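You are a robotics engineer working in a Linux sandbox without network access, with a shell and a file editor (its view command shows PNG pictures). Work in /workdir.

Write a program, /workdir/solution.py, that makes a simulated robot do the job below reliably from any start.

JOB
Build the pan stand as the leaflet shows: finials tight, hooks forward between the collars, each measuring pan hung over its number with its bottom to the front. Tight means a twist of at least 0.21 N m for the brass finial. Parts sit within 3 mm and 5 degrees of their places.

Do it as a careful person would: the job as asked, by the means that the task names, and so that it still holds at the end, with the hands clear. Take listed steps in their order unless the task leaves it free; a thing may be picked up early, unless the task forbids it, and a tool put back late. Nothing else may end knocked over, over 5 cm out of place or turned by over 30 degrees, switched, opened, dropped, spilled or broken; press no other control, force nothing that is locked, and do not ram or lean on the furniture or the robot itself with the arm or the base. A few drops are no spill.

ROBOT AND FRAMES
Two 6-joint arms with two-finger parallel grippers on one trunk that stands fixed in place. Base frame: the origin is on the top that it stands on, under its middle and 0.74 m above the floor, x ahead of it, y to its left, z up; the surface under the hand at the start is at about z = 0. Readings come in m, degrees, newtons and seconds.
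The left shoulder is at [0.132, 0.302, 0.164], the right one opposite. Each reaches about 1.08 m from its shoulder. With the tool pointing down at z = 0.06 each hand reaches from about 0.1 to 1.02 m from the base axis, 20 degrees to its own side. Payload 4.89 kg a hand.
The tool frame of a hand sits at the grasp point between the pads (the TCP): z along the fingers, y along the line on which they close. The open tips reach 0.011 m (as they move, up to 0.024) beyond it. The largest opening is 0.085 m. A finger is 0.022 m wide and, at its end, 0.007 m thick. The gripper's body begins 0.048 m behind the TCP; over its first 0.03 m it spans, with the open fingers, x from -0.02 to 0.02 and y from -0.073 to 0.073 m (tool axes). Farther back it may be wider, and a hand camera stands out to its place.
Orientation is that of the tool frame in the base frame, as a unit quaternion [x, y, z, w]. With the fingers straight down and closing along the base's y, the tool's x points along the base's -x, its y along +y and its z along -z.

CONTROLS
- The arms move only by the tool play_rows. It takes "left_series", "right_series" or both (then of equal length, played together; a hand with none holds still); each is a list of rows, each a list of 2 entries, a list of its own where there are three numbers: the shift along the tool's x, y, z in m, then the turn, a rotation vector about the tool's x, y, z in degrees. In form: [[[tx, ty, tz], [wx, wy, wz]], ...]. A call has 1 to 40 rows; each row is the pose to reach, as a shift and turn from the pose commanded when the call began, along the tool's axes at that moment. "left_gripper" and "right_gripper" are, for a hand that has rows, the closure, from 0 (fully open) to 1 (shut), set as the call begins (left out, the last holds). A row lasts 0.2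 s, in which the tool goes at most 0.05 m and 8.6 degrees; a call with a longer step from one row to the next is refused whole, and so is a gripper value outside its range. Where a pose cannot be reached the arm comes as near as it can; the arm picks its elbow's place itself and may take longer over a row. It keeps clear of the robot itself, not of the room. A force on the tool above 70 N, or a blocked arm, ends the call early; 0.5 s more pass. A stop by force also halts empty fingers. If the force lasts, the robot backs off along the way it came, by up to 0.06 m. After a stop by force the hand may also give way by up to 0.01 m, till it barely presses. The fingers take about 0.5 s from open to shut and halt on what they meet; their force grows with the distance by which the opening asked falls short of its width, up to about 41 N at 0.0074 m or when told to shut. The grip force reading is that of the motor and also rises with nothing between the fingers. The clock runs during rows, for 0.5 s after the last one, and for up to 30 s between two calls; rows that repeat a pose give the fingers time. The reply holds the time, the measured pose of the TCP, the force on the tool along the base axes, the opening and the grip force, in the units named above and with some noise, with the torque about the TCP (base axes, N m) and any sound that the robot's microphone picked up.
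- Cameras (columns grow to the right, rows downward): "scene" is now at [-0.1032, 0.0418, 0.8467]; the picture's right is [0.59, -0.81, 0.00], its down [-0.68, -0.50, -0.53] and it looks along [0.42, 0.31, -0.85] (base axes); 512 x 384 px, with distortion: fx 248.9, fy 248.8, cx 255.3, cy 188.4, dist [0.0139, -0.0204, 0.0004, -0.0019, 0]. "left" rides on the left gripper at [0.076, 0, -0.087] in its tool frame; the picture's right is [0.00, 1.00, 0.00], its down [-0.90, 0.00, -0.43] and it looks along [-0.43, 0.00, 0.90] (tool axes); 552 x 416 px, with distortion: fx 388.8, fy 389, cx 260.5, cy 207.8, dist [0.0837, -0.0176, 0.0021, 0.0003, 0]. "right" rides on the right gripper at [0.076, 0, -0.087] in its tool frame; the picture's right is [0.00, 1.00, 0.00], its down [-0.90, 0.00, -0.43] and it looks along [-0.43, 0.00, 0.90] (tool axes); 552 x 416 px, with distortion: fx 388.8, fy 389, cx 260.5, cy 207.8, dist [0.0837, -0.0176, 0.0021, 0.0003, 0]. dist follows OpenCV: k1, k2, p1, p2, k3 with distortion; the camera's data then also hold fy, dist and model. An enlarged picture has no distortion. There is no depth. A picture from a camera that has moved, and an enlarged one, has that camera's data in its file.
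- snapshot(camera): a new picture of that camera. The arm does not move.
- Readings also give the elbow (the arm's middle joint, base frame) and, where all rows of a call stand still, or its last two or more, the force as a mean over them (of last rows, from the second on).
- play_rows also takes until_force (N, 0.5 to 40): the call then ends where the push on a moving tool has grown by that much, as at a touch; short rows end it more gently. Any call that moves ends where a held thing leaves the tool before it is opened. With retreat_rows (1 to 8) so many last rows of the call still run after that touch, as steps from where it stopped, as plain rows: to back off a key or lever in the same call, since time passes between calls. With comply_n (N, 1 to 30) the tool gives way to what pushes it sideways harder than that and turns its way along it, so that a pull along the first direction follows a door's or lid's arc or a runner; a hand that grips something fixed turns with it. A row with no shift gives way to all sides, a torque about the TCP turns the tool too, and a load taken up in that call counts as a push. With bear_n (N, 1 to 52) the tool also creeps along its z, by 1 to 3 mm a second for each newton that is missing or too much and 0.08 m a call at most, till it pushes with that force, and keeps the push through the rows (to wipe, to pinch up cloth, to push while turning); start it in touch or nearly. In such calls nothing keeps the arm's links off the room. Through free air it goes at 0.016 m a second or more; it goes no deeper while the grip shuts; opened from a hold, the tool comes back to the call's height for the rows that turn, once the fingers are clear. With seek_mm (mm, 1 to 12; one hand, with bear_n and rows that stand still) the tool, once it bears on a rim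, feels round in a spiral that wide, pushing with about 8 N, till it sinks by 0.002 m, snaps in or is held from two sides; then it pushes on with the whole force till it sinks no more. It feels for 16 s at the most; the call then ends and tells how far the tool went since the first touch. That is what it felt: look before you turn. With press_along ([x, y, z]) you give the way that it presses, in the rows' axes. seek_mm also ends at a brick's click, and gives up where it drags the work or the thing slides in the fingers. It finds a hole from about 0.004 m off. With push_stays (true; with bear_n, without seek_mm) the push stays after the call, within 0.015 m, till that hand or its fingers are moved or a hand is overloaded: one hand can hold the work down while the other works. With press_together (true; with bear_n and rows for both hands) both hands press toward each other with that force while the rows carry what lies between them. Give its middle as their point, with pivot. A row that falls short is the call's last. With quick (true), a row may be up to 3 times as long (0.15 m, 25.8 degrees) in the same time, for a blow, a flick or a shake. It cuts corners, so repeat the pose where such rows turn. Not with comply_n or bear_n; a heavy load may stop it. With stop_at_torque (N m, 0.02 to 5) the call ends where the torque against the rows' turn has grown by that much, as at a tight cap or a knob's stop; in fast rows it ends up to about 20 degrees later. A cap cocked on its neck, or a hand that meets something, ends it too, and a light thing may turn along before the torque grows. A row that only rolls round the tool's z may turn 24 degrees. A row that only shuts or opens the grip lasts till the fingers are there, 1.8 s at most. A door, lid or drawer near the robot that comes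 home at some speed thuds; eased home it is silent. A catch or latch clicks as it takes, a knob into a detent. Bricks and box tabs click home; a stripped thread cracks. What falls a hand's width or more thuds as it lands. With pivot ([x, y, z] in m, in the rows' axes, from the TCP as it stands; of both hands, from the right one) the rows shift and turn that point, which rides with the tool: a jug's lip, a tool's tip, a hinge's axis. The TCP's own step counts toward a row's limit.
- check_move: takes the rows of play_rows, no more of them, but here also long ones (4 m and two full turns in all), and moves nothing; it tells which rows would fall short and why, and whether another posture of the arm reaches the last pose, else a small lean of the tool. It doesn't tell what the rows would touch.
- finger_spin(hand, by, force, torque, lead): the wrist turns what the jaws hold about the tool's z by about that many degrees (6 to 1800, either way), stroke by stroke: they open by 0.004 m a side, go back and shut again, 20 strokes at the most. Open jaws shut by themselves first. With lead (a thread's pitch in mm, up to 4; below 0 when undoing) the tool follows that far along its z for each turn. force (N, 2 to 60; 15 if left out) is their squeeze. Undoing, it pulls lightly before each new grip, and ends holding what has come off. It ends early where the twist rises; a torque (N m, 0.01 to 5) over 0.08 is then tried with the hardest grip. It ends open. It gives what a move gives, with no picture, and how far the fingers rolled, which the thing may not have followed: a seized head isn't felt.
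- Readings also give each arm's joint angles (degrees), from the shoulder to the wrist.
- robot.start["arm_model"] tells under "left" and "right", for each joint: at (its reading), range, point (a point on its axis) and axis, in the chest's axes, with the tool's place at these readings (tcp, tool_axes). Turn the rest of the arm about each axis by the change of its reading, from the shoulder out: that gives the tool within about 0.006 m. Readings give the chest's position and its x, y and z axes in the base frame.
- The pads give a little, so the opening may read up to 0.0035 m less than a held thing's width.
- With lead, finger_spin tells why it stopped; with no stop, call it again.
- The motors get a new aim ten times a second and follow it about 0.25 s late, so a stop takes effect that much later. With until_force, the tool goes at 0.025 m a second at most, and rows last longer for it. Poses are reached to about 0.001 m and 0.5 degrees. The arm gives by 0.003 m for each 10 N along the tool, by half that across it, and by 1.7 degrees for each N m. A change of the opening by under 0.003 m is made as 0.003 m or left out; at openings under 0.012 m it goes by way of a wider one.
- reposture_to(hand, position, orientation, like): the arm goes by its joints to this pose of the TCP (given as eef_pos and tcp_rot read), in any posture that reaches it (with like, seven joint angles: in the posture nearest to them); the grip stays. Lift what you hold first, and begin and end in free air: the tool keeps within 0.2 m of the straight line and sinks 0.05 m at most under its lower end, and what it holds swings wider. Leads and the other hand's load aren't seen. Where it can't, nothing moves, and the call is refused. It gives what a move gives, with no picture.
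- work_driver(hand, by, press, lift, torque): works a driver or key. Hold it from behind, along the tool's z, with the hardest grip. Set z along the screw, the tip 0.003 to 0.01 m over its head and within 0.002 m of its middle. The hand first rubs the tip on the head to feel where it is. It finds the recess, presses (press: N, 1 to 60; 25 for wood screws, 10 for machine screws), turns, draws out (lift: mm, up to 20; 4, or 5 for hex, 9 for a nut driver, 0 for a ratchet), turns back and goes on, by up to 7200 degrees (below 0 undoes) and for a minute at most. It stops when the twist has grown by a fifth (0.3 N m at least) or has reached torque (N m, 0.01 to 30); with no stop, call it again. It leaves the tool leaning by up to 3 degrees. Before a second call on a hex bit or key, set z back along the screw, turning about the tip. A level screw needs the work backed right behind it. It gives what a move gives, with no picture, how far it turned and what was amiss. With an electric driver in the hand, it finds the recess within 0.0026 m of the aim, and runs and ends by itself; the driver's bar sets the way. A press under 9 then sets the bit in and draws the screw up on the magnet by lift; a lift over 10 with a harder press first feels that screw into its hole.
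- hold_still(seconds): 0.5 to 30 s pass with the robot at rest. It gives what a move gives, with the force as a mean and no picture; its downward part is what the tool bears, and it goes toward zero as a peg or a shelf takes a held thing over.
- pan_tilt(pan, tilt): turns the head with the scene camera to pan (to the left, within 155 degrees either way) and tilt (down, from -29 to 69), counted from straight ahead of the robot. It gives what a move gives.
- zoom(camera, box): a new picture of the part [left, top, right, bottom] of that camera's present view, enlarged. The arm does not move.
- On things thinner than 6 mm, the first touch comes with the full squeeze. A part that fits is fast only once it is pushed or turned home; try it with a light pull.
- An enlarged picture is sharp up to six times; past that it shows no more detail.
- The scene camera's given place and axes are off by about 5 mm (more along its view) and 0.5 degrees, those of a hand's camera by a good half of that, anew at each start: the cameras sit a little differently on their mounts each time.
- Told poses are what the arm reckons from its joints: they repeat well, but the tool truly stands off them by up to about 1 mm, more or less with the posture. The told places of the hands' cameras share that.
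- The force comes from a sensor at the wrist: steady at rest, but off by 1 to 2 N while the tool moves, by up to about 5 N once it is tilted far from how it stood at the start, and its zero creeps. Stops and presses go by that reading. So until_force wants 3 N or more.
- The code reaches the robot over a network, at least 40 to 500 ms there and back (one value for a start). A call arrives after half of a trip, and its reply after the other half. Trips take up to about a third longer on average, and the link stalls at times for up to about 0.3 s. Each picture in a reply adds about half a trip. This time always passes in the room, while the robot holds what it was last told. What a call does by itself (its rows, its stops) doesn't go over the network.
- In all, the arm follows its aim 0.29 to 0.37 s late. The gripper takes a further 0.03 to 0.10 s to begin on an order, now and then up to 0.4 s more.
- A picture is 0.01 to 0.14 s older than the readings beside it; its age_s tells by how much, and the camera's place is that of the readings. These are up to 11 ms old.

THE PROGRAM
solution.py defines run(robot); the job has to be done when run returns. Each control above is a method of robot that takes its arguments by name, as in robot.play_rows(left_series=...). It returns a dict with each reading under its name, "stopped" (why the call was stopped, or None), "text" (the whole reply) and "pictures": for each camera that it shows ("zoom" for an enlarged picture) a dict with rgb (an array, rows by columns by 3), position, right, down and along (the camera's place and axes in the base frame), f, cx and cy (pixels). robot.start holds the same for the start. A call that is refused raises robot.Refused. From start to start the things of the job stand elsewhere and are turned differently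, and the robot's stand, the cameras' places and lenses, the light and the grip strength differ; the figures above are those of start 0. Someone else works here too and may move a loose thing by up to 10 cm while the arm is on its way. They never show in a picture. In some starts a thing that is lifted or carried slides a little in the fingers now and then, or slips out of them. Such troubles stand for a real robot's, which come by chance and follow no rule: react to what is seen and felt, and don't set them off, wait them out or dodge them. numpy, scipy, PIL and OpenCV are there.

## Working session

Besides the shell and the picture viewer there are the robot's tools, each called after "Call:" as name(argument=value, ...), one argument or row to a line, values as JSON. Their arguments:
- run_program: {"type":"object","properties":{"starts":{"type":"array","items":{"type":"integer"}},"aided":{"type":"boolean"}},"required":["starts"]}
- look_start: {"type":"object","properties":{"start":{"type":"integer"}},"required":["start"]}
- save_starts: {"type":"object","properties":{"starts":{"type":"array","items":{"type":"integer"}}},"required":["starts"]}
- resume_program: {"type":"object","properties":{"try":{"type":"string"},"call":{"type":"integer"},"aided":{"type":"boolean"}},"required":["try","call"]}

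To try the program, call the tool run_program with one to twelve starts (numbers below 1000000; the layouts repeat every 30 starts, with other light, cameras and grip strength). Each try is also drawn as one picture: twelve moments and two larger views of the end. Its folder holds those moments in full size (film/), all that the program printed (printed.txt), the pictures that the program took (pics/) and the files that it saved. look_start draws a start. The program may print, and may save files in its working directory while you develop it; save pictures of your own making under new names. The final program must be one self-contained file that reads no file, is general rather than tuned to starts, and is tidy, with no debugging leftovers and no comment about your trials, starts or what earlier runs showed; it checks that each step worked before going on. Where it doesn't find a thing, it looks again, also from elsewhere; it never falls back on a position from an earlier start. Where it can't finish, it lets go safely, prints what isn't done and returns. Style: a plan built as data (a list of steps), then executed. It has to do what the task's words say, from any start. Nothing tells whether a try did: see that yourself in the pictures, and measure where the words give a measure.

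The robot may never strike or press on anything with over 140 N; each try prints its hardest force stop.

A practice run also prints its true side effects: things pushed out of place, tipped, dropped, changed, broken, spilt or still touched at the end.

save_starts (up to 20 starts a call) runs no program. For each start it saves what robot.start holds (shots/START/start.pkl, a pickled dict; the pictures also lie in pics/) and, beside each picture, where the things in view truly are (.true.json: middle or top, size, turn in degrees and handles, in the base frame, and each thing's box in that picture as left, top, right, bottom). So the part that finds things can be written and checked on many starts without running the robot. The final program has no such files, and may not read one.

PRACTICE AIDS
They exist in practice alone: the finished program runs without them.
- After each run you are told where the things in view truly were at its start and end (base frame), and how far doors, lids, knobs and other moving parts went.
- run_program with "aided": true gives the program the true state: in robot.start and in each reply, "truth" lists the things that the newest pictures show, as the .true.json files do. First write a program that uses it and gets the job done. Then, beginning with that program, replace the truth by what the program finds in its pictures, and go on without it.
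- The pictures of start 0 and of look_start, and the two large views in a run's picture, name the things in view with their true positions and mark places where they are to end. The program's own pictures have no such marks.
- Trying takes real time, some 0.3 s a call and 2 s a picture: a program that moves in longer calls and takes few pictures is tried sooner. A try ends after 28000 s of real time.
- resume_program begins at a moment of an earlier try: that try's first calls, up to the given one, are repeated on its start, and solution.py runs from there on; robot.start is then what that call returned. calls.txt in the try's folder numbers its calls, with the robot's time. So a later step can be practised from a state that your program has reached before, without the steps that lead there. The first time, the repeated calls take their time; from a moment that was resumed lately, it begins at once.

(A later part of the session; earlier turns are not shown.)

View /tmp/scenes.png

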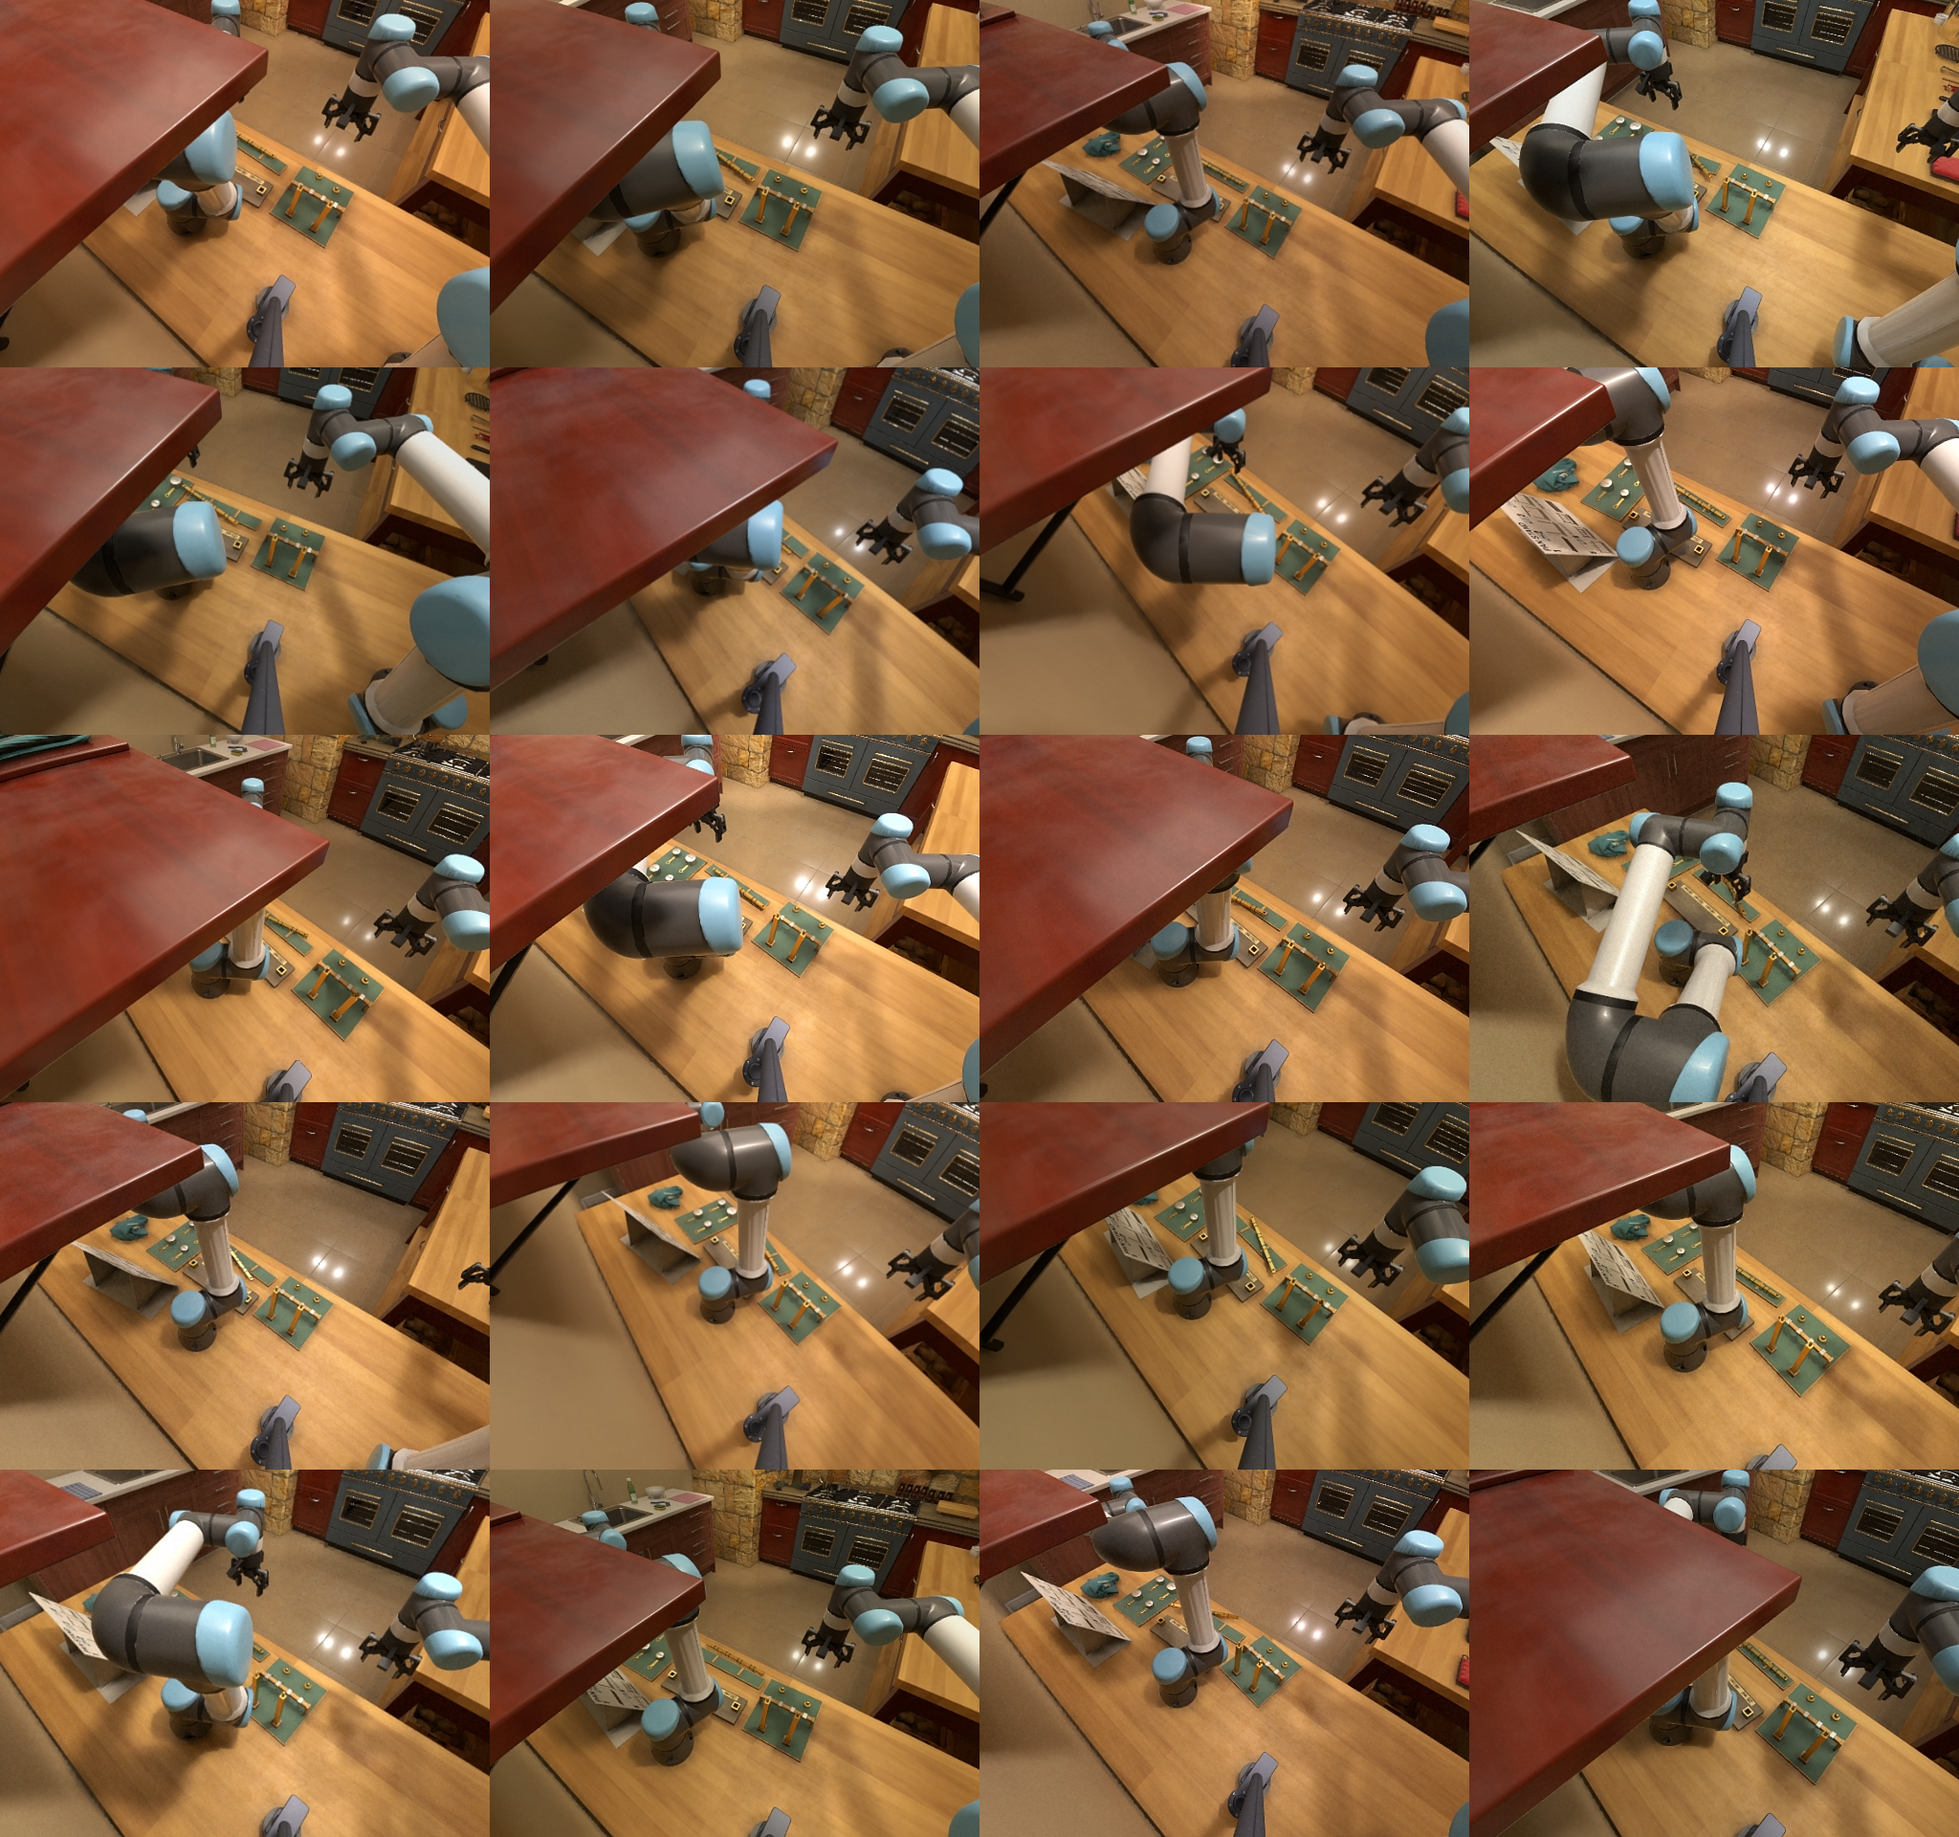

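View /tmp/lefts.png

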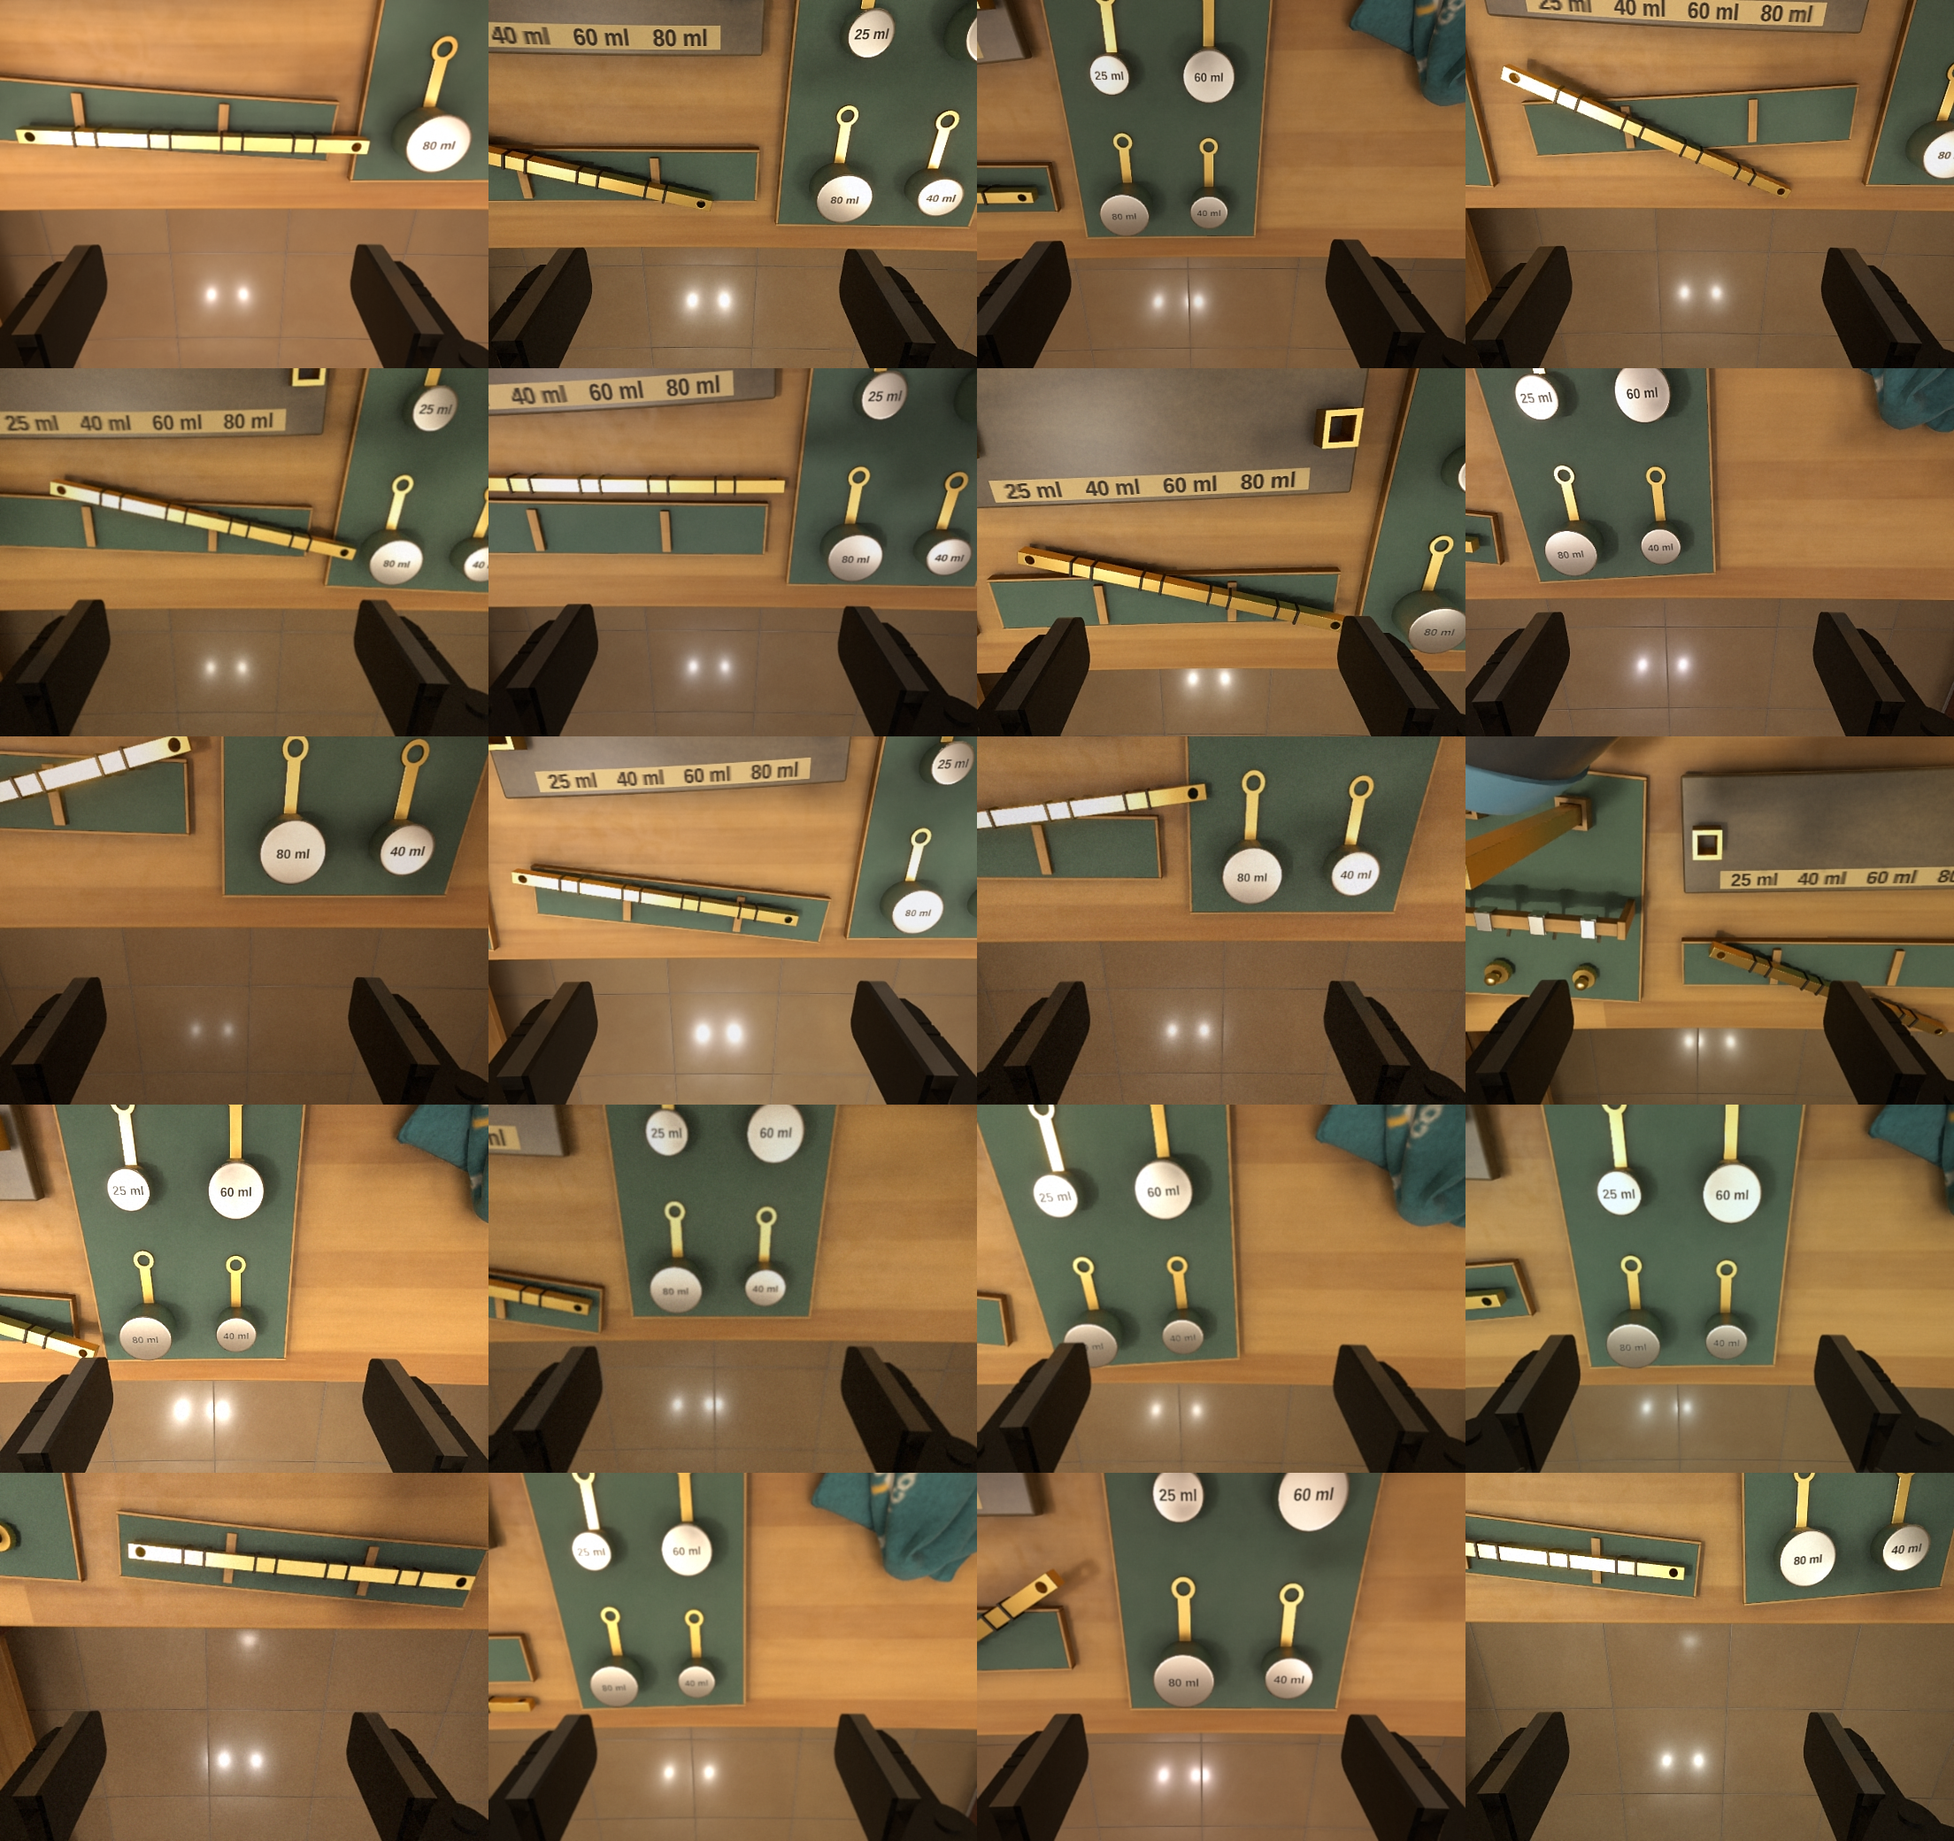

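```bash
mkdir -p /workdir/dev; cd /workdir; cat > dev/kin.py <<'E'
import numpy as np, pickle
from scipy.spatial.transform import Rotation as Rot
class Kin:
    def __init__(s, start, side):
        m=start['arm_model'][side]
        s.use=[0,1,3,4,5,6]
        C=np.array(start['chest position'])
        s.at=np.array(m['at'])[s.use]; s.rng=np.array(m['range'])[s.use]
        s.pt=np.array(m['point'])[s.use]+C; s.ax=np.array(m['axis'])[s.use]
        s.ax/=np.linalg.norm(s.ax,axis=1)[:,None]
        s.tcp=np.array(m['tcp'])+C; s.R=Rot.from_matrix(np.array(m['tool_axes']).T).as_matrix()
    def fk(s,q):
        R=np.eye(3);t=np.zeros(3);P=[];A=[]
        for i in range(6):
            P.append(R@s.pt[i]+t);A.append(R@s.ax[i])
            r=Rot.from_rotvec(s.ax[i]*np.radians(q[i]-s.at[i])).as_matrix()
            t=t+R@(s.pt[i]-r@s.pt[i]);R=R@r
        return R@s.tcp+t,R@s.R,np.array(P),np.array(A)
    def ik(s,p,R,q0):
        q=np.array(q0,float)
        for it in range(100):
            pp,RR,P,A=s.fk(q)
            e=np.r_[p-pp,Rot.from_matrix(R@RR.T).as_rotvec()*0.3]
            if np.abs(e).max()<1e-5: return q
            J=np.vstack([np.cross(A,pp-P).T,A.T*0.3])
            d=J.T@np.linalg.solve(J@J.T+1e-5*np.eye(6),e)
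            d*=min(1,0.3/np.abs(d).max())
            q+=np.degrees(d)
        return None
def down(yaw=0,pitch=0,roll=0):
    return Rot.from_euler('z',yaw,degrees=True).as_matrix()@np.diag([-1.,1,-1])@Rot.from_euler('YX',[pitch,roll],degrees=True).as_matrix()
E
cat > /tmp/k.py <<'E'
import sys; sys.path.insert(0,'dev')
from kin import *
np.set_printoptions(precision=3,suppress=True,linewidth=200)
d=pickle.load(open('shots/0/start.pkl','rb'))
K=Kin(d,'left')
for s in [2,11,8]:
    d2=pickle.load(open(f'shots/{s}/start.pkl','rb'))
    q=np.array(d2['left_joint angles'])[K.use]
    p,R,P,A=K.fk(q); print(q,p,d2['left_eef_pos'],P[2],d2['left_elbow'])
for p in [(0.3,0.41,0.3),(0.215,0.46,0.3),(0.215,0.30,0.3),(0.3,0.01,0.2),(0.3,0.01,0.4),(0.3,0.25,0.4),(0.3,0.41,0.4),(0.3,0.8,0.05),(0.25,0.46,0.1),(0.45,0.8,0.25)]:
    q=K.ik(np.array(p),down(),K.at)
    if q is None: print(p,None); continue
    print(p,q,K.fk(q)[2][2:].ravel())
K=Kin(d,'right')
for p in [(0.3,0.41,0.3),(0.3,0.25,0.3),(0.3,0.25,0.1),(0.3,0.35,0.1),(0.3,0.01,0.2)]:
    q=K.ik(np.array(p),down(),K.at)
    if q is None: print(p,None); continue
    print(p,q,K.fk(q)[2][2:].ravel())
# shelf corner
for s in range(20):
    d2=pickle.load(open(f'shots/{s}/start.pkl','rb'))
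    print(s,d2['left_elbow'],d2['left_joint angles'])
E
python3 /tmp/k.py
```

```text
[-72.5   6.6  87.2  93.8  90.  -72.5] [0.35  0.895 0.318] [0.3505, 0.8945, 0.3179] [0.081 0.464 0.586] [0.082, 0.465, 0.586]
[-35.8 -51.1 125.6  74.7  90.2 -35.8] [0.258 0.398 0.294] [0.2576, 0.3982, 0.2938] [-0.204  0.221  0.431] [-0.2039, 0.2208, 0.431]
[-43.9  -2.6 105.7 103.2  90.  -43.9] [0.487 0.644 0.258] [0.4866, 0.6445, 0.2576] [0.051 0.402 0.589] [0.051, 0.4021, 0.589]
(0.3, 0.41, 0.3) [-31.528 -42.525 123.015  80.487  90.004 -31.532] [-0.181  0.264  0.477  0.148  0.466  0.542  0.215  0.358  0.542  0.3    0.41   0.442]
(0.215, 0.46, 0.3) [-71.322 -59.964 125.031  65.065  90.003 -71.327] [-0.051  0.069  0.377  0.063  0.406  0.542  0.183  0.365  0.542  0.215  0.46   0.442]
(0.215, 0.3, 0.3) [ -5.389 -51.431 124.675  73.241  90.004  -5.393] [-0.27   0.382  0.429  0.104  0.417  0.542  0.115  0.291  0.542  0.215  0.3    0.442]
(0.3, 0.01, 0.2) [ 43.269  -1.031 113.045 112.011  90.004  43.265] [0.05  0.42  0.589 0.314 0.171 0.442 0.227 0.079 0.442 0.3   0.01  0.342]
(0.3, 0.01, 0.4) [43.269 -4.379 86.431 82.049 90.004 43.265] [0.032 0.437 0.588 0.314 0.171 0.642 0.227 0.079 0.642 0.3   0.01  0.542]
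(0.3, 0.25, 0.4) [  8.2   -30.261 103.83   73.566  90.004   8.196] [-0.153  0.444  0.531  0.219  0.39   0.642  0.201  0.264  0.642  0.3    0.25   0.542]
(0.3, 0.41, 0.4) [-31.528 -38.516 106.738  68.219  90.004 -31.532] [-0.162  0.276  0.497  0.148  0.466  0.642  0.215  0.358  0.642  0.3    0.41   0.542]
(0.3, 0.8, 0.05) [-75.073   9.075 128.999 138.071  90.004 -75.077] [0.084 0.483 0.584 0.151 0.736 0.292 0.274 0.703 0.292 0.3   0.8   0.192]
(0.25, 0.46, 0.1) [-55.54  -54.325 154.588 100.26   90.004 -55.545] [-0.13   0.131  0.412  0.089  0.449  0.342  0.193  0.378  0.342  0.25   0.46   0.242]
(0.45, 0.8, 0.25) [-58.504   6.385  97.547 103.928  90.004 -58.508] [0.091 0.457 0.586 0.289 0.781 0.492 0.398 0.715 0.492 0.45  0.8   0.392]
(0.3, 0.41, 0.3) None
(0.3, 0.25, 0.3) [59.434 29.148 59.86  88.998 90.002 59.433] [ 0.159 -0.238  0.535  0.359  0.099  0.542  0.249  0.164  0.542  0.3    0.25   0.442]
(0.3, 0.25, 0.1) [ 59.434  35.248  80.308 115.547  90.002  59.433] [ 0.179 -0.205  0.511  0.359  0.099  0.342  0.249  0.164  0.342  0.3    0.25   0.242]
(0.3, 0.35, 0.1) [ 63.12   48.332  57.141 105.464  90.002  63.119] [ 0.197 -0.134  0.447  0.368  0.203  0.342  0.255  0.261  0.342  0.3    0.35   0.242]
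(0.3, 0.01, 0.2) [ 45.037   1.406 110.6   111.996  90.002  45.035] [ 0.062 -0.408  0.589  0.319 -0.151  0.442  0.229 -0.061  0.442  0.3    0.01   0.342]
0 [-0.0289, 0.357, 0.5748] [-31.5, -14.8, 0.0, 113.0, 98.2, 90.0, -31.5]
1 [-0.0421, 0.3058, 0.5611] [-45.4, -21.0, 0.0, 115.7, 94.8, 90.0, -45.4]
2 [0.082, 0.465, 0.586] [-72.5, 6.6, 0.0, 87.2, 93.8, 90.0, -72.5]
3 [-0.043, 0.334, 0.5672] [-36.8, -18.3, 0.0, 108.6, 90.3, 90.0, -36.8]
4 [-0.0781, 0.297, 0.5471] [-39.5, -25.8, 0.0, 115.2, 89.4, 90.0, -39.5]
5 [-0.0492, 0.308, 0.5591] [-43.3, -21.5, 0.0, 114.9, 93.4, 90.0, -43.3]
6 [-0.0908, 0.249, 0.522] [-46.8, -32.5, 0.0, 126.3, 93.8, 90.0, -46.8]
7 [0.081, 0.463, 0.5861] [-72.3, 6.4, 0.0, 88.5, 94.8, 89.9, -72.5]
8 [0.051, 0.4021, 0.589] [-43.9, -2.6, 0.0, 105.7, 103.2, 90.0, -43.9]
9 [-0.063, 0.31, 0.5562] [-39.4, -22.9, 0.0, 108.4, 85.5, 90.0, -39.3]
10 [0.039, 0.3871, 0.587] [-47.2, -5.3, 0.0, 105.7, 100.5, 90.0, -47.2]
11 [-0.2039, 0.2208, 0.431] [-35.8, -51.1, 0.0, 125.6, 74.7, 90.2, -35.8]
12 [0.0819, 0.4649, 0.586] [-72.3, 6.6, 0.0, 92.0, 98.7, 90.0, -72.3]
13 [0.083, 0.471, 0.5849] [-72.7, 7.4, 0.0, 88.5, 96.0, 90.0, -72.7]
14 [0.084, 0.4718, 0.5852] [-72.6, 7.7, 0.0, 92.7, 100.3, 90.0, -72.7]
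15 [0.0829, 0.4679, 0.5861] [-72.3, 7.2, 0.0, 95.1, 102.3, 90.0, -72.3]
16 [-0.025, 0.3631, 0.5769] [-30.2, -13.9, 0.0, 109.4, 95.5, 90.1, -30.3]
17 [0.082, 0.4649, 0.586] [-72.5, 6.6, 0.0, 86.5, 93.2, 90.0, -72.6]
18 [0.0859, 0.478, 0.584] [-72.7, 8.5, 0.0, 95.6, 104.1, 90.0, -72.7]
19 [0.042, 0.3981, 0.5879] [-37.1, -3.7, 0.0, 96.4, 92.6, 90.0, -37.0]
```

Call:
save_starts(
  starts=[20,21,22,23,24,25,26,27,28,29,30,31,33,35,47],
)

```text
shots/20: start.pkl, pics/000_scene.true.json, pics/000_right.true.json, pics/000_left.true.json
shots/21: start.pkl, pics/000_scene.true.json, pics/000_right.true.json, pics/000_left.true.json
shots/22: start.pkl, pics/000_scene.true.json, pics/000_right.true.json, pics/000_left.true.json
shots/23: start.pkl, pics/000_scene.true.json, pics/000_right.true.json, pics/000_left.true.json
shots/24: start.pkl, pics/000_scene.true.json, pics/000_right.true.json, pics/000_left.true.json
shots/25: start.pkl, pics/000_scene.true.json, pics/000_right.true.json, pics/000_left.true.json
shots/26: start.pkl, pics/000_scene.true.json, pics/000_right.true.json, pics/000_left.true.json
shots/27: start.pkl, pics/000_scene.true.json, pics/000_right.true.json, pics/000_left.true.json
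shots/28: start.pkl, pics/000_scene.true.json, pics/000_right.true.json, pics/000_left.true.json
shots/29: start.pkl, pics/000_scene.true.json, pics/000_right.true.json, pics/000_left.true.json
shots/30: start.pkl, pics/000_scene.true.json, pics/000_right.true.json, pics/000_left.true.json
shots/31: start.pkl, pics/000_scene.true.json, pics/000_right.true.json, pics/000_left.true.json
shots/33: start.pkl, pics/000_scene.true.json, pics/000_right.true.json, pics/000_left.true.json
shots/35: start.pkl, pics/000_scene.true.json, pics/000_right.true.json, pics/000_left.true.json
shots/47: start.pkl, pics/000_scene.true.json, pics/000_right.true.json, pics/000_left.true.json
```

```bash
cd /workdir; cat > /tmp/m.py <<'E'
import pickle,json,numpy as np,os
from PIL import Image
S=sorted(int(x) for x in os.listdir('shots'))
def g(t,n):
    for th in t:
        if th['name']==n: return '%.3f %.3f %.3f %4d %3d'%(*th['centre'],th['yaw'],th['tilt'])
    return ' '*26
names=set()
for s in S:
    d=pickle.load(open(f'shots/{s}/start.pkl','rb'))
    t=json.load(open(f'shots/{s}/pics/000_scene.true.json'))['things']
    names|={x['name'] for x in t}
    print('%2d'%s,'|'.join(g(t,n) for n in ['limestone foot','collared brass rail','large measuring pan','hook board']),np.round(d['left_eef_pos'],2))
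print(names)
ims=[pickle.load(open(f'shots/{s}/start.pkl','rb'))['pictures'] for s in S[20:]]
Image.fromarray(np.vstack([np.hstack([ims[r*5+c]['left']['rgb'][:300] for c in range(5)]) for r in range(3)])).resize((2000,652)).save('/tmp/lefts.png')
E
python3 /tmp/m.py
```

```text
 0 0.297 0.410 0.024   93   0|0.488 0.470 0.027  -92   0|0.456 0.700 0.029  -90 180|0.398 0.063 0.037   91   0 [0.45 0.5  0.28]
 1 0.290 0.423 0.024   90   0|0.463 0.393 0.026   76   1|0.456 0.700 0.029  -90 180|0.385 0.085 0.037   90   0 [0.39 0.57 0.29]
 2 0.281 0.524 0.024   97   0|0.470 0.520 0.025   90   0|0.456 0.800 0.029  -90 180|0.386 0.184 0.037   90   0 [0.35 0.89 0.32]
 3 0.302 0.508 0.024   88   0|0.478 0.487 0.024   65   4|0.456 0.800 0.029  -90 180|                           [0.43 0.53 0.32]
 4 0.299 0.421 0.024   91   0|0.446 0.486 0.025 -103   2|0.458 0.699 0.029  -92 180|0.392 0.063 0.037   90   0 [0.38 0.51 0.31]
 5 0.286 0.417 0.024   94   0|0.418 0.451 0.009   90  90|0.456 0.700 0.029  -90 180|0.393 0.081 0.037   95   0 [0.4  0.55 0.29]
 6 0.298 0.464 0.024   92   0|0.452 0.494 0.024 -102   4|0.456 0.750 0.029  -90 180|0.394 0.122 0.037   95   0 [0.34 0.52 0.25]
 7 0.215 0.462 0.024   92   0|0.425 0.469 0.025   84   0|0.413 0.751 0.029  -87 180|0.365 0.112 0.037   88   0 [0.35 0.89 0.31]
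 8 0.279 0.408 0.024   88   0|0.445 0.446 0.027  104   0|0.456 0.700 0.029  -90 180|0.389 0.059 0.037   88   0 [0.49 0.64 0.26]
 9 0.299 0.471 0.024   93   0|0.481 0.451 0.027   80   0|0.461 0.756 0.029  -90 180|0.414 0.116 0.037   84   0 [0.4  0.52 0.34]
10 0.293 0.409 0.024   86   0|0.435 0.485 0.022  -83   1|0.456 0.700 0.029  -90 180|0.385 0.085 0.037   90   0 [0.46 0.66 0.27]
11 0.259 0.570 0.024   91   0|0.454 0.574 0.020   66   5|0.408 0.854 0.029  -93 180|0.332 0.222 0.037   85   0 [0.26 0.4  0.29]
12 0.288 0.514 0.024   91   0|0.456 0.572 0.025   71   7|0.456 0.794 0.029  -89 180|                           [0.35 0.89 0.28]
13 0.240 0.562 0.024   89   0|0.428 0.577 0.025 -104   0|0.406 0.850 0.029  -90 180|0.355 0.227 0.037   92   0 [0.35 0.9  0.3 ]
14 0.273 0.463 0.024   85   0|0.470 0.433 0.025   60  10|0.462 0.764 0.029  -86 180|0.394 0.126 0.037   93   0 [0.35 0.9  0.27]
15 0.267 0.522 0.024   90   0|0.459 0.517 0.025   95   0|0.460 0.823 0.029  -89 180|0.383 0.170 0.037   87   0 [0.35 0.89 0.26]
16                           |0.457 0.572 0.025   85   0|                          |0.336 0.230 0.037   87   0 [0.46 0.5  0.3 ]
17 0.287 0.462 0.024   94   0|0.532 0.468 0.009   88  90|0.457 0.765 0.029  -89 180|0.391 0.132 0.037   93   0 [0.35 0.9  0.32]
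18 0.244 0.570 0.024   92   0|0.433 0.626 0.024  122   6|0.407 0.873 0.029  -90 180|0.361 0.226 0.037   82   0 [0.35 0.9  0.25]
19 0.289 0.414 0.024   82   0|0.497 0.412 0.025   84   0|0.465 0.709 0.029  -85 180|0.385 0.085 0.037   90   0 [0.51 0.59 0.33]
20 0.300 0.564 0.024   84   0|0.457 0.600 0.024  -86  22|0.456 0.850 0.029  -90 180|0.405 0.217 0.037   93   0 [0.41 0.5  0.34]
21 0.292 0.409 0.024   95   0|0.471 0.404 0.023 -117   2|0.457 0.697 0.029  -93 180|0.401 0.070 0.037   93   0 [0.41 0.5  0.32]
22 0.251 0.568 0.024   82   0|0.423 0.631 0.025   75   2|                          |0.335 0.219 0.037   88   0 [0.5  0.6  0.27]
23 0.279 0.406 0.024   88   0|0.533 0.454 0.009  -91  90|0.463 0.720 0.029  -86 180|0.392 0.061 0.037   84   0 [0.52 0.56 0.25]
24 0.258 0.375 0.024   88   0|0.445 0.363 0.025   93   0|0.406 0.669 0.029  -90 180|0.338 0.028 0.037   91   0 [0.51 0.58 0.31]
25 0.231 0.423 0.024   95   0|0.458 0.403 0.027   90   0|0.406 0.700 0.029  -90 180|0.348 0.082 0.037   89   0 [0.36 0.55 0.27]
26 0.223 0.471 0.024   88   0|0.452 0.481 0.022  111  10|0.406 0.750 0.029  -90 180|0.355 0.103 0.037   83   0 [0.35 0.9  0.34]
27 0.303 0.411 0.024   85   0|0.469 0.415 0.025   78   0|0.458 0.709 0.029  -92 180|0.401 0.065 0.037   85   0 [0.45 0.55 0.29]
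28 0.306 0.424 0.024   74   0|0.531 0.471 0.009   93  90|0.456 0.708 0.029  -91 180|0.393 0.072 0.037   95   0 [0.53 0.6  0.29]
29 0.285 0.407 0.024   91   0|0.447 0.420 0.025   89   0|0.460 0.729 0.029  -85 180|0.410 0.075 0.037   92   0 [0.46 0.48 0.3 ]
30 0.297 0.410 0.024   93   0|0.488 0.470 0.027  -92   0|0.456 0.700 0.029  -90 180|0.398 0.063 0.037   91   0 [0.53 0.6  0.31]
31 0.290 0.423 0.024   90   0|0.463 0.393 0.026   76   1|0.456 0.700 0.029  -90 180|0.385 0.085 0.037   90   0 [0.45 0.55 0.35]
33 0.302 0.508 0.024   88   0|0.478 0.487 0.024   65   4|0.456 0.800 0.029  -90 180|                           [0.39 0.52 0.33]
35 0.286 0.417 0.024   94   0|0.418 0.451 0.009   90  90|0.456 0.700 0.029  -90 180|0.393 0.081 0.037   95   0 [0.46 0.51 0.31]
47 0.287 0.462 0.024   94   0|0.532 0.468 0.009   88  90|0.457 0.765 0.029  -89 180|                           [0.35 0.9  0.25]
{'saddle hook', 'rail board', 'collared brass rail', 'pan board', 'brass finial', 'tiny measuring pan', 'pan stand leaflet', 'square brass post', 'teal t-shirt', 'large measuring pan', 'small measuring pan', 'limestone foot', 'medium measuring pan', 'hook board'}
```

View /tmp/lefts.png

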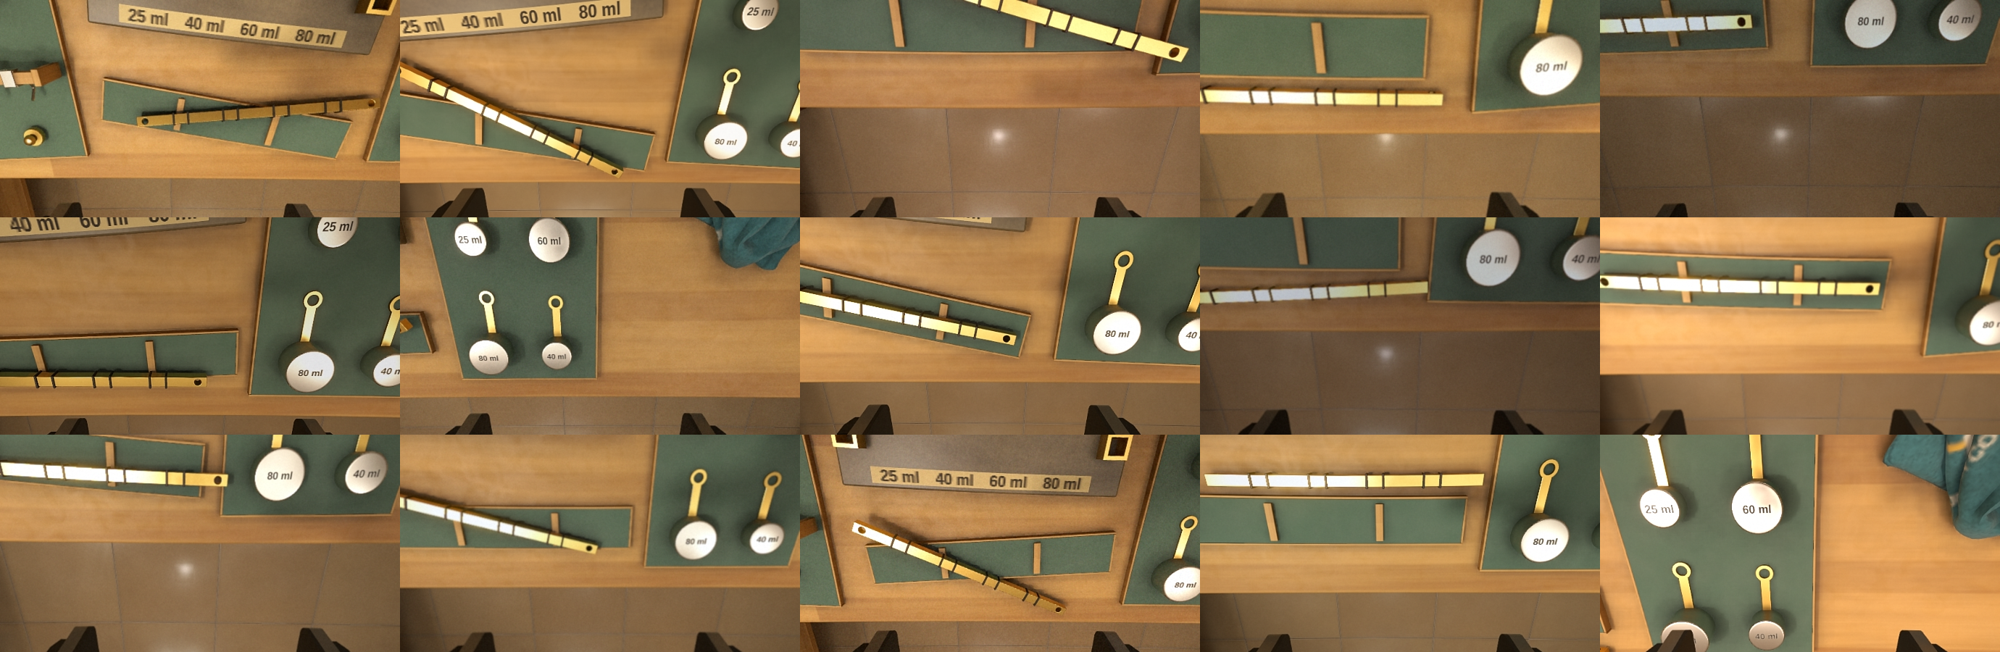

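```bash
cd /workdir; grep -o '"name": "pan stand leaflet[^}]*}' shots/*/pics/000_scene.true.json | head; cat > dev/explore1.py <<'E'
import numpy as np, pickle
from scipy.spatial.transform import Rotation as Rot, Slerp
def down(yaw=0,pitch=0,roll=0):
    return Rot.from_euler('z',yaw,degrees=True).as_matrix()@np.diag([-1.,1,-1])@Rot.from_euler('YX',[pitch,roll],degrees=True).as_matrix()
LOG=[]
class H:
    def __init__(s,robot,side):
        s.r=robot;s.side=side;s.last=robot.start
    def pose(s):
        return np.array(s.last[s.side+'_eef_pos']),Rot.from_quat(s.last[s.side+'_tcp_rot']).as_matrix()
    def go(s,p,R,**kw):
        p0,R0=s.pose();p=np.array(p,float)
        d=R0.T@(p-p0);w=Rot.from_matrix(R0.T@R).as_rotvec(degrees=True)
        n=int(max(1,np.ceil(np.linalg.norm(d)/0.035),np.ceil(np.linalg.norm(w)/8)))
        rows=[[list(d*k/n),list(w*k/n)] for k in range(1,n+1)]
        rows+=[rows[-1]]
        s.last=s.r.play_rows(**{s.side+'_series':rows},**kw)
        print('go',p,s.last['stopped'],s.last[s.side+'_eef_pos'],s.last[s.side+'_joint angles'],list(s.last['pictures']))
        LOG.append(s.last)
        return s.last
    def snap(s):
        r=s.r.snapshot(camera=s.side);LOG.append(r);return r
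def run(robot):
    L=H(robot,'left');Rr=H(robot,'right')
    Rr.go([0.45,-0.3,0.35],down())
    print(Rr.last['text'])
    L.go([0.42,0.65,0.3],down())
    L.go([0.42,0.75,0.28],down(-90))
    L.go([0.36,0.78,0.25],down(-170))
    L.go([0.30,0.78,0.2],down(-180,-20))
    r=L.snap(); print(r['text'])
    for box in [[100,50,450,310]]:
        r=robot.zoom(camera='left',box=box);LOG.append(r);print(r['text'])
    pickle.dump(LOG,open('log.pkl','wb'))
E
cp dev/explore1.py solution.py
```

```text
shots/12/pics/000_scene.true.json:"name": "pan stand leaflet", "centre": [0.033, 0.835, 0.133], "size": [0.42, 0.193, 0.265], "yaw": 101.0, "tilt": 0, "foot_top_z": [0.0, 0.265], "box": [74, 145, 188, 228]}
shots/13/pics/000_scene.true.json:"name": "pan stand leaflet", "centre": [0.001, 0.862, 0.133], "size": [0.42, 0.193, 0.265], "yaw": 103.0, "tilt": 0, "foot_top_z": [0.0, 0.265], "box": [117, 93, 222, 191]}
shots/18/pics/000_scene.true.json:"name": "pan stand leaflet", "centre": [-0.007, 0.981, 0.133], "size": [0.42, 0.193, 0.265], "yaw": 89.0, "tilt": 0, "foot_top_z": [0.0, 0.265], "box": [42, 106, 159, 207]}
```

Call:
run_program(
  starts=[0],
  aided=true,
)

```text
start 0: the program ran to its end; ended at 13 s after 7 calls; force stops 0; side effects: none; picture: runs/004_start0/film.png
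truly, at the start (base frame, m): limestone foot middle [0.297, 0.41, 0.024], turned 93.0 degrees; square brass post middle [0.299, 0.012, 0.123], turned 91.0 degrees; square brass post middle [0.297, 0.112, 0.123], turned 91.0 degrees; collared brass rail middle [0.488, 0.47, 0.027], turned -92.0 degrees; saddle hook middle [0.414, -0.008, 0.049], turned 91.0 degrees; saddle hook middle [0.413, 0.04, 0.049], turned 91.0 degrees; saddle hook middle [0.412, 0.088, 0.049], turned 91.0 degrees; saddle hook middle [0.411, 0.136, 0.049], turned 91.0 degrees; large measuring pan middle [0.456, 0.7, 0.029], turned -90.0 degrees; brass finial middle [0.494, 0.015, 0.027], turned 91.0 degrees; brass finial middle [0.511, 0.099, 0.027], turned 2.0 degrees; rail board middle [0.474, 0.425, 0.009], turned 86.0 degrees; hook board middle [0.398, 0.063, 0.037], turned 91.0 degrees; pan board middle [0.375, 0.75, 0.006], turned 90.0 degrees
truly, at the end (base frame, m): limestone foot middle [0.297, 0.41, 0.024], turned 93.0 degrees; square brass post middle [0.299, 0.012, 0.123], turned 91.0 degrees; square brass post middle [0.297, 0.112, 0.123], turned 91.0 degrees; collared brass rail middle [0.488, 0.47, 0.027], turned -92.0 degrees; saddle hook middle [0.414, -0.008, 0.049], turned 91.0 degrees; saddle hook middle [0.413, 0.04, 0.049], turned 91.0 degrees; saddle hook middle [0.412, 0.088, 0.049], turned 91.0 degrees; tiny measuring pan middle [0.298, 0.7, 0.024], turned -90.0 degrees; small measuring pan middle [0.456, 0.8, 0.026], turned -90.0 degrees; medium measuring pan middle [0.298, 0.8, 0.028], turned -90.0 degrees; large measuring pan middle [0.456, 0.7, 0.029], turned -90.0 degrees; brass finial middle [0.494, 0.015, 0.027], turned 91.0 degrees; brass finial middle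 [0.511, 0.099, 0.027], turned 2.0 degrees; pan board middle [0.375, 0.75, 0.006], turned 90.0 degrees; pan stand leaflet middle [0.046, 0.791, 0.133], turned 89.0 degrees; rail board middle [0.474, 0.425, 0.009], turned 86.0 degrees
go [ 0.45 -0.3   0.35] None [0.4499, -0.2996, 0.3505] [-2.0, -14.4, 0.0, 102.0, 87.5, 89.9, -2.0] []
clock: 3.5
left_eef_pos: [0.4536, 0.5036, 0.2767]
left_tcp_rot: [0.001, 1.0, 0.0, 0.0]
left_wrist_force: [0.2, 0.1, -0.3]
left_torque: [-0.01, 0.03, 0.0]
left_opening: 0.0853
left_grip_force: 0.0
left_joint angles: [-31.4, -14.8, 0.0, 113.0, 98.3, 90.0, -31.5]
left_elbow: [-0.0289, 0.357, 0.5748]
right_eef_pos: [0.4499, -0.2996, 0.3505]
right_tcp_rot: [0.0, 1.0, 0.001, 0.0]
right_wrist_force: [-0.8, 0.7, -0.9]
right_torque: [-0.11, -0.11, -0.02]
right_opening: 0.0853
right_grip_force: 0.1
right_joint angles: [-2.0, -14.4, 0.0, 102.0, 87.5, 89.9, -2.0]
right_elbow: [-0.046, -0.409, 0.576]
right joints allow a turn about the tool's z of: [170.0, -170.0]
chest position: [0.0, 0.0, 0.164]
chest axes: [[1.0, 0.0, 0.0], [0.0, 1.0, 0.0], [0.0, 0.0, 1.0]]
head pan, tilt: [36.4, 58.2]
go [0.42 0.65 0.3 ] None [0.4193, 0.6502, 0.3004] [-51.0, -11.5, 0.0, 107.1, 95.6, 90.0, -51.0] []
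go [0.42 0.75 0.28] None [0.4202, 0.7497, 0.2799] [-58.4, -2.2, 0.0, 102.0, 99.7, 90.0, -148.2] []
go [0.36 0.78 0.25] None [0.4032, 0.7584, 0.27] [-60.5, -2.9, 0.0, 104.2, 101.4, 90.4, -175.4] []
go [0.3  0.78 0.2 ] None [0.4032, 0.7584, 0.2702] [-60.6, -2.9, 0.0, 104.2, 101.4, 90.3, -175.4] []
taken
1.60 times; it has an f, cx and cy of its own
```

```bash
cd /workdir; ls runs/004_start0 runs/004_start0/pics; cat runs/004_start0/calls.txt | cut -c1-200; python3 - <<'E'
s=open('dev/explore1.py').read()
s=s[:s.index('def run')]
open('dev/base0.py','w').write(s)
open('solution.py','w').write(s+'''
def run(robot):
    L=H(robot,'left');Rr=H(robot,'right')
    L.go([0.42,0.65,0.3],down())
    L.go([0.42,0.75,0.28],down(90))
    L.go([0.36,0.78,0.25],down(170))
    L.go([0.30,0.79,0.2],down(180,-35))
    r=L.snap(); print(r['text'])
    for box in [[100,50,450,310]]:
        r=robot.zoom(camera='left',box=box);LOG.append(r);print(r['text'])
    L.go([0.30,0.79,0.25],down(180,-15))
    r=L.snap()
    pickle.dump(LOG,open('log.pkl','wb'))
''')
E
```

```text
runs/004_start0:
calls.txt
film
film.png
log.pkl
pics
printed.txt
solution.py

runs/004_start0/pics:
000_left.json
000_left.png
000_right.json
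000_right.png
000_scene.json
000_scene.png
008_left.json
008_left.png
009_zoom.json
009_zoom.png
1 3.5 s play_rows
2 5.7 s play_rows
3 9.3 s play_rows
4 11.1 s play_rows
5 12.3 s play_rows
6 12.6 s snapshot
7 13.0 s zoom
```

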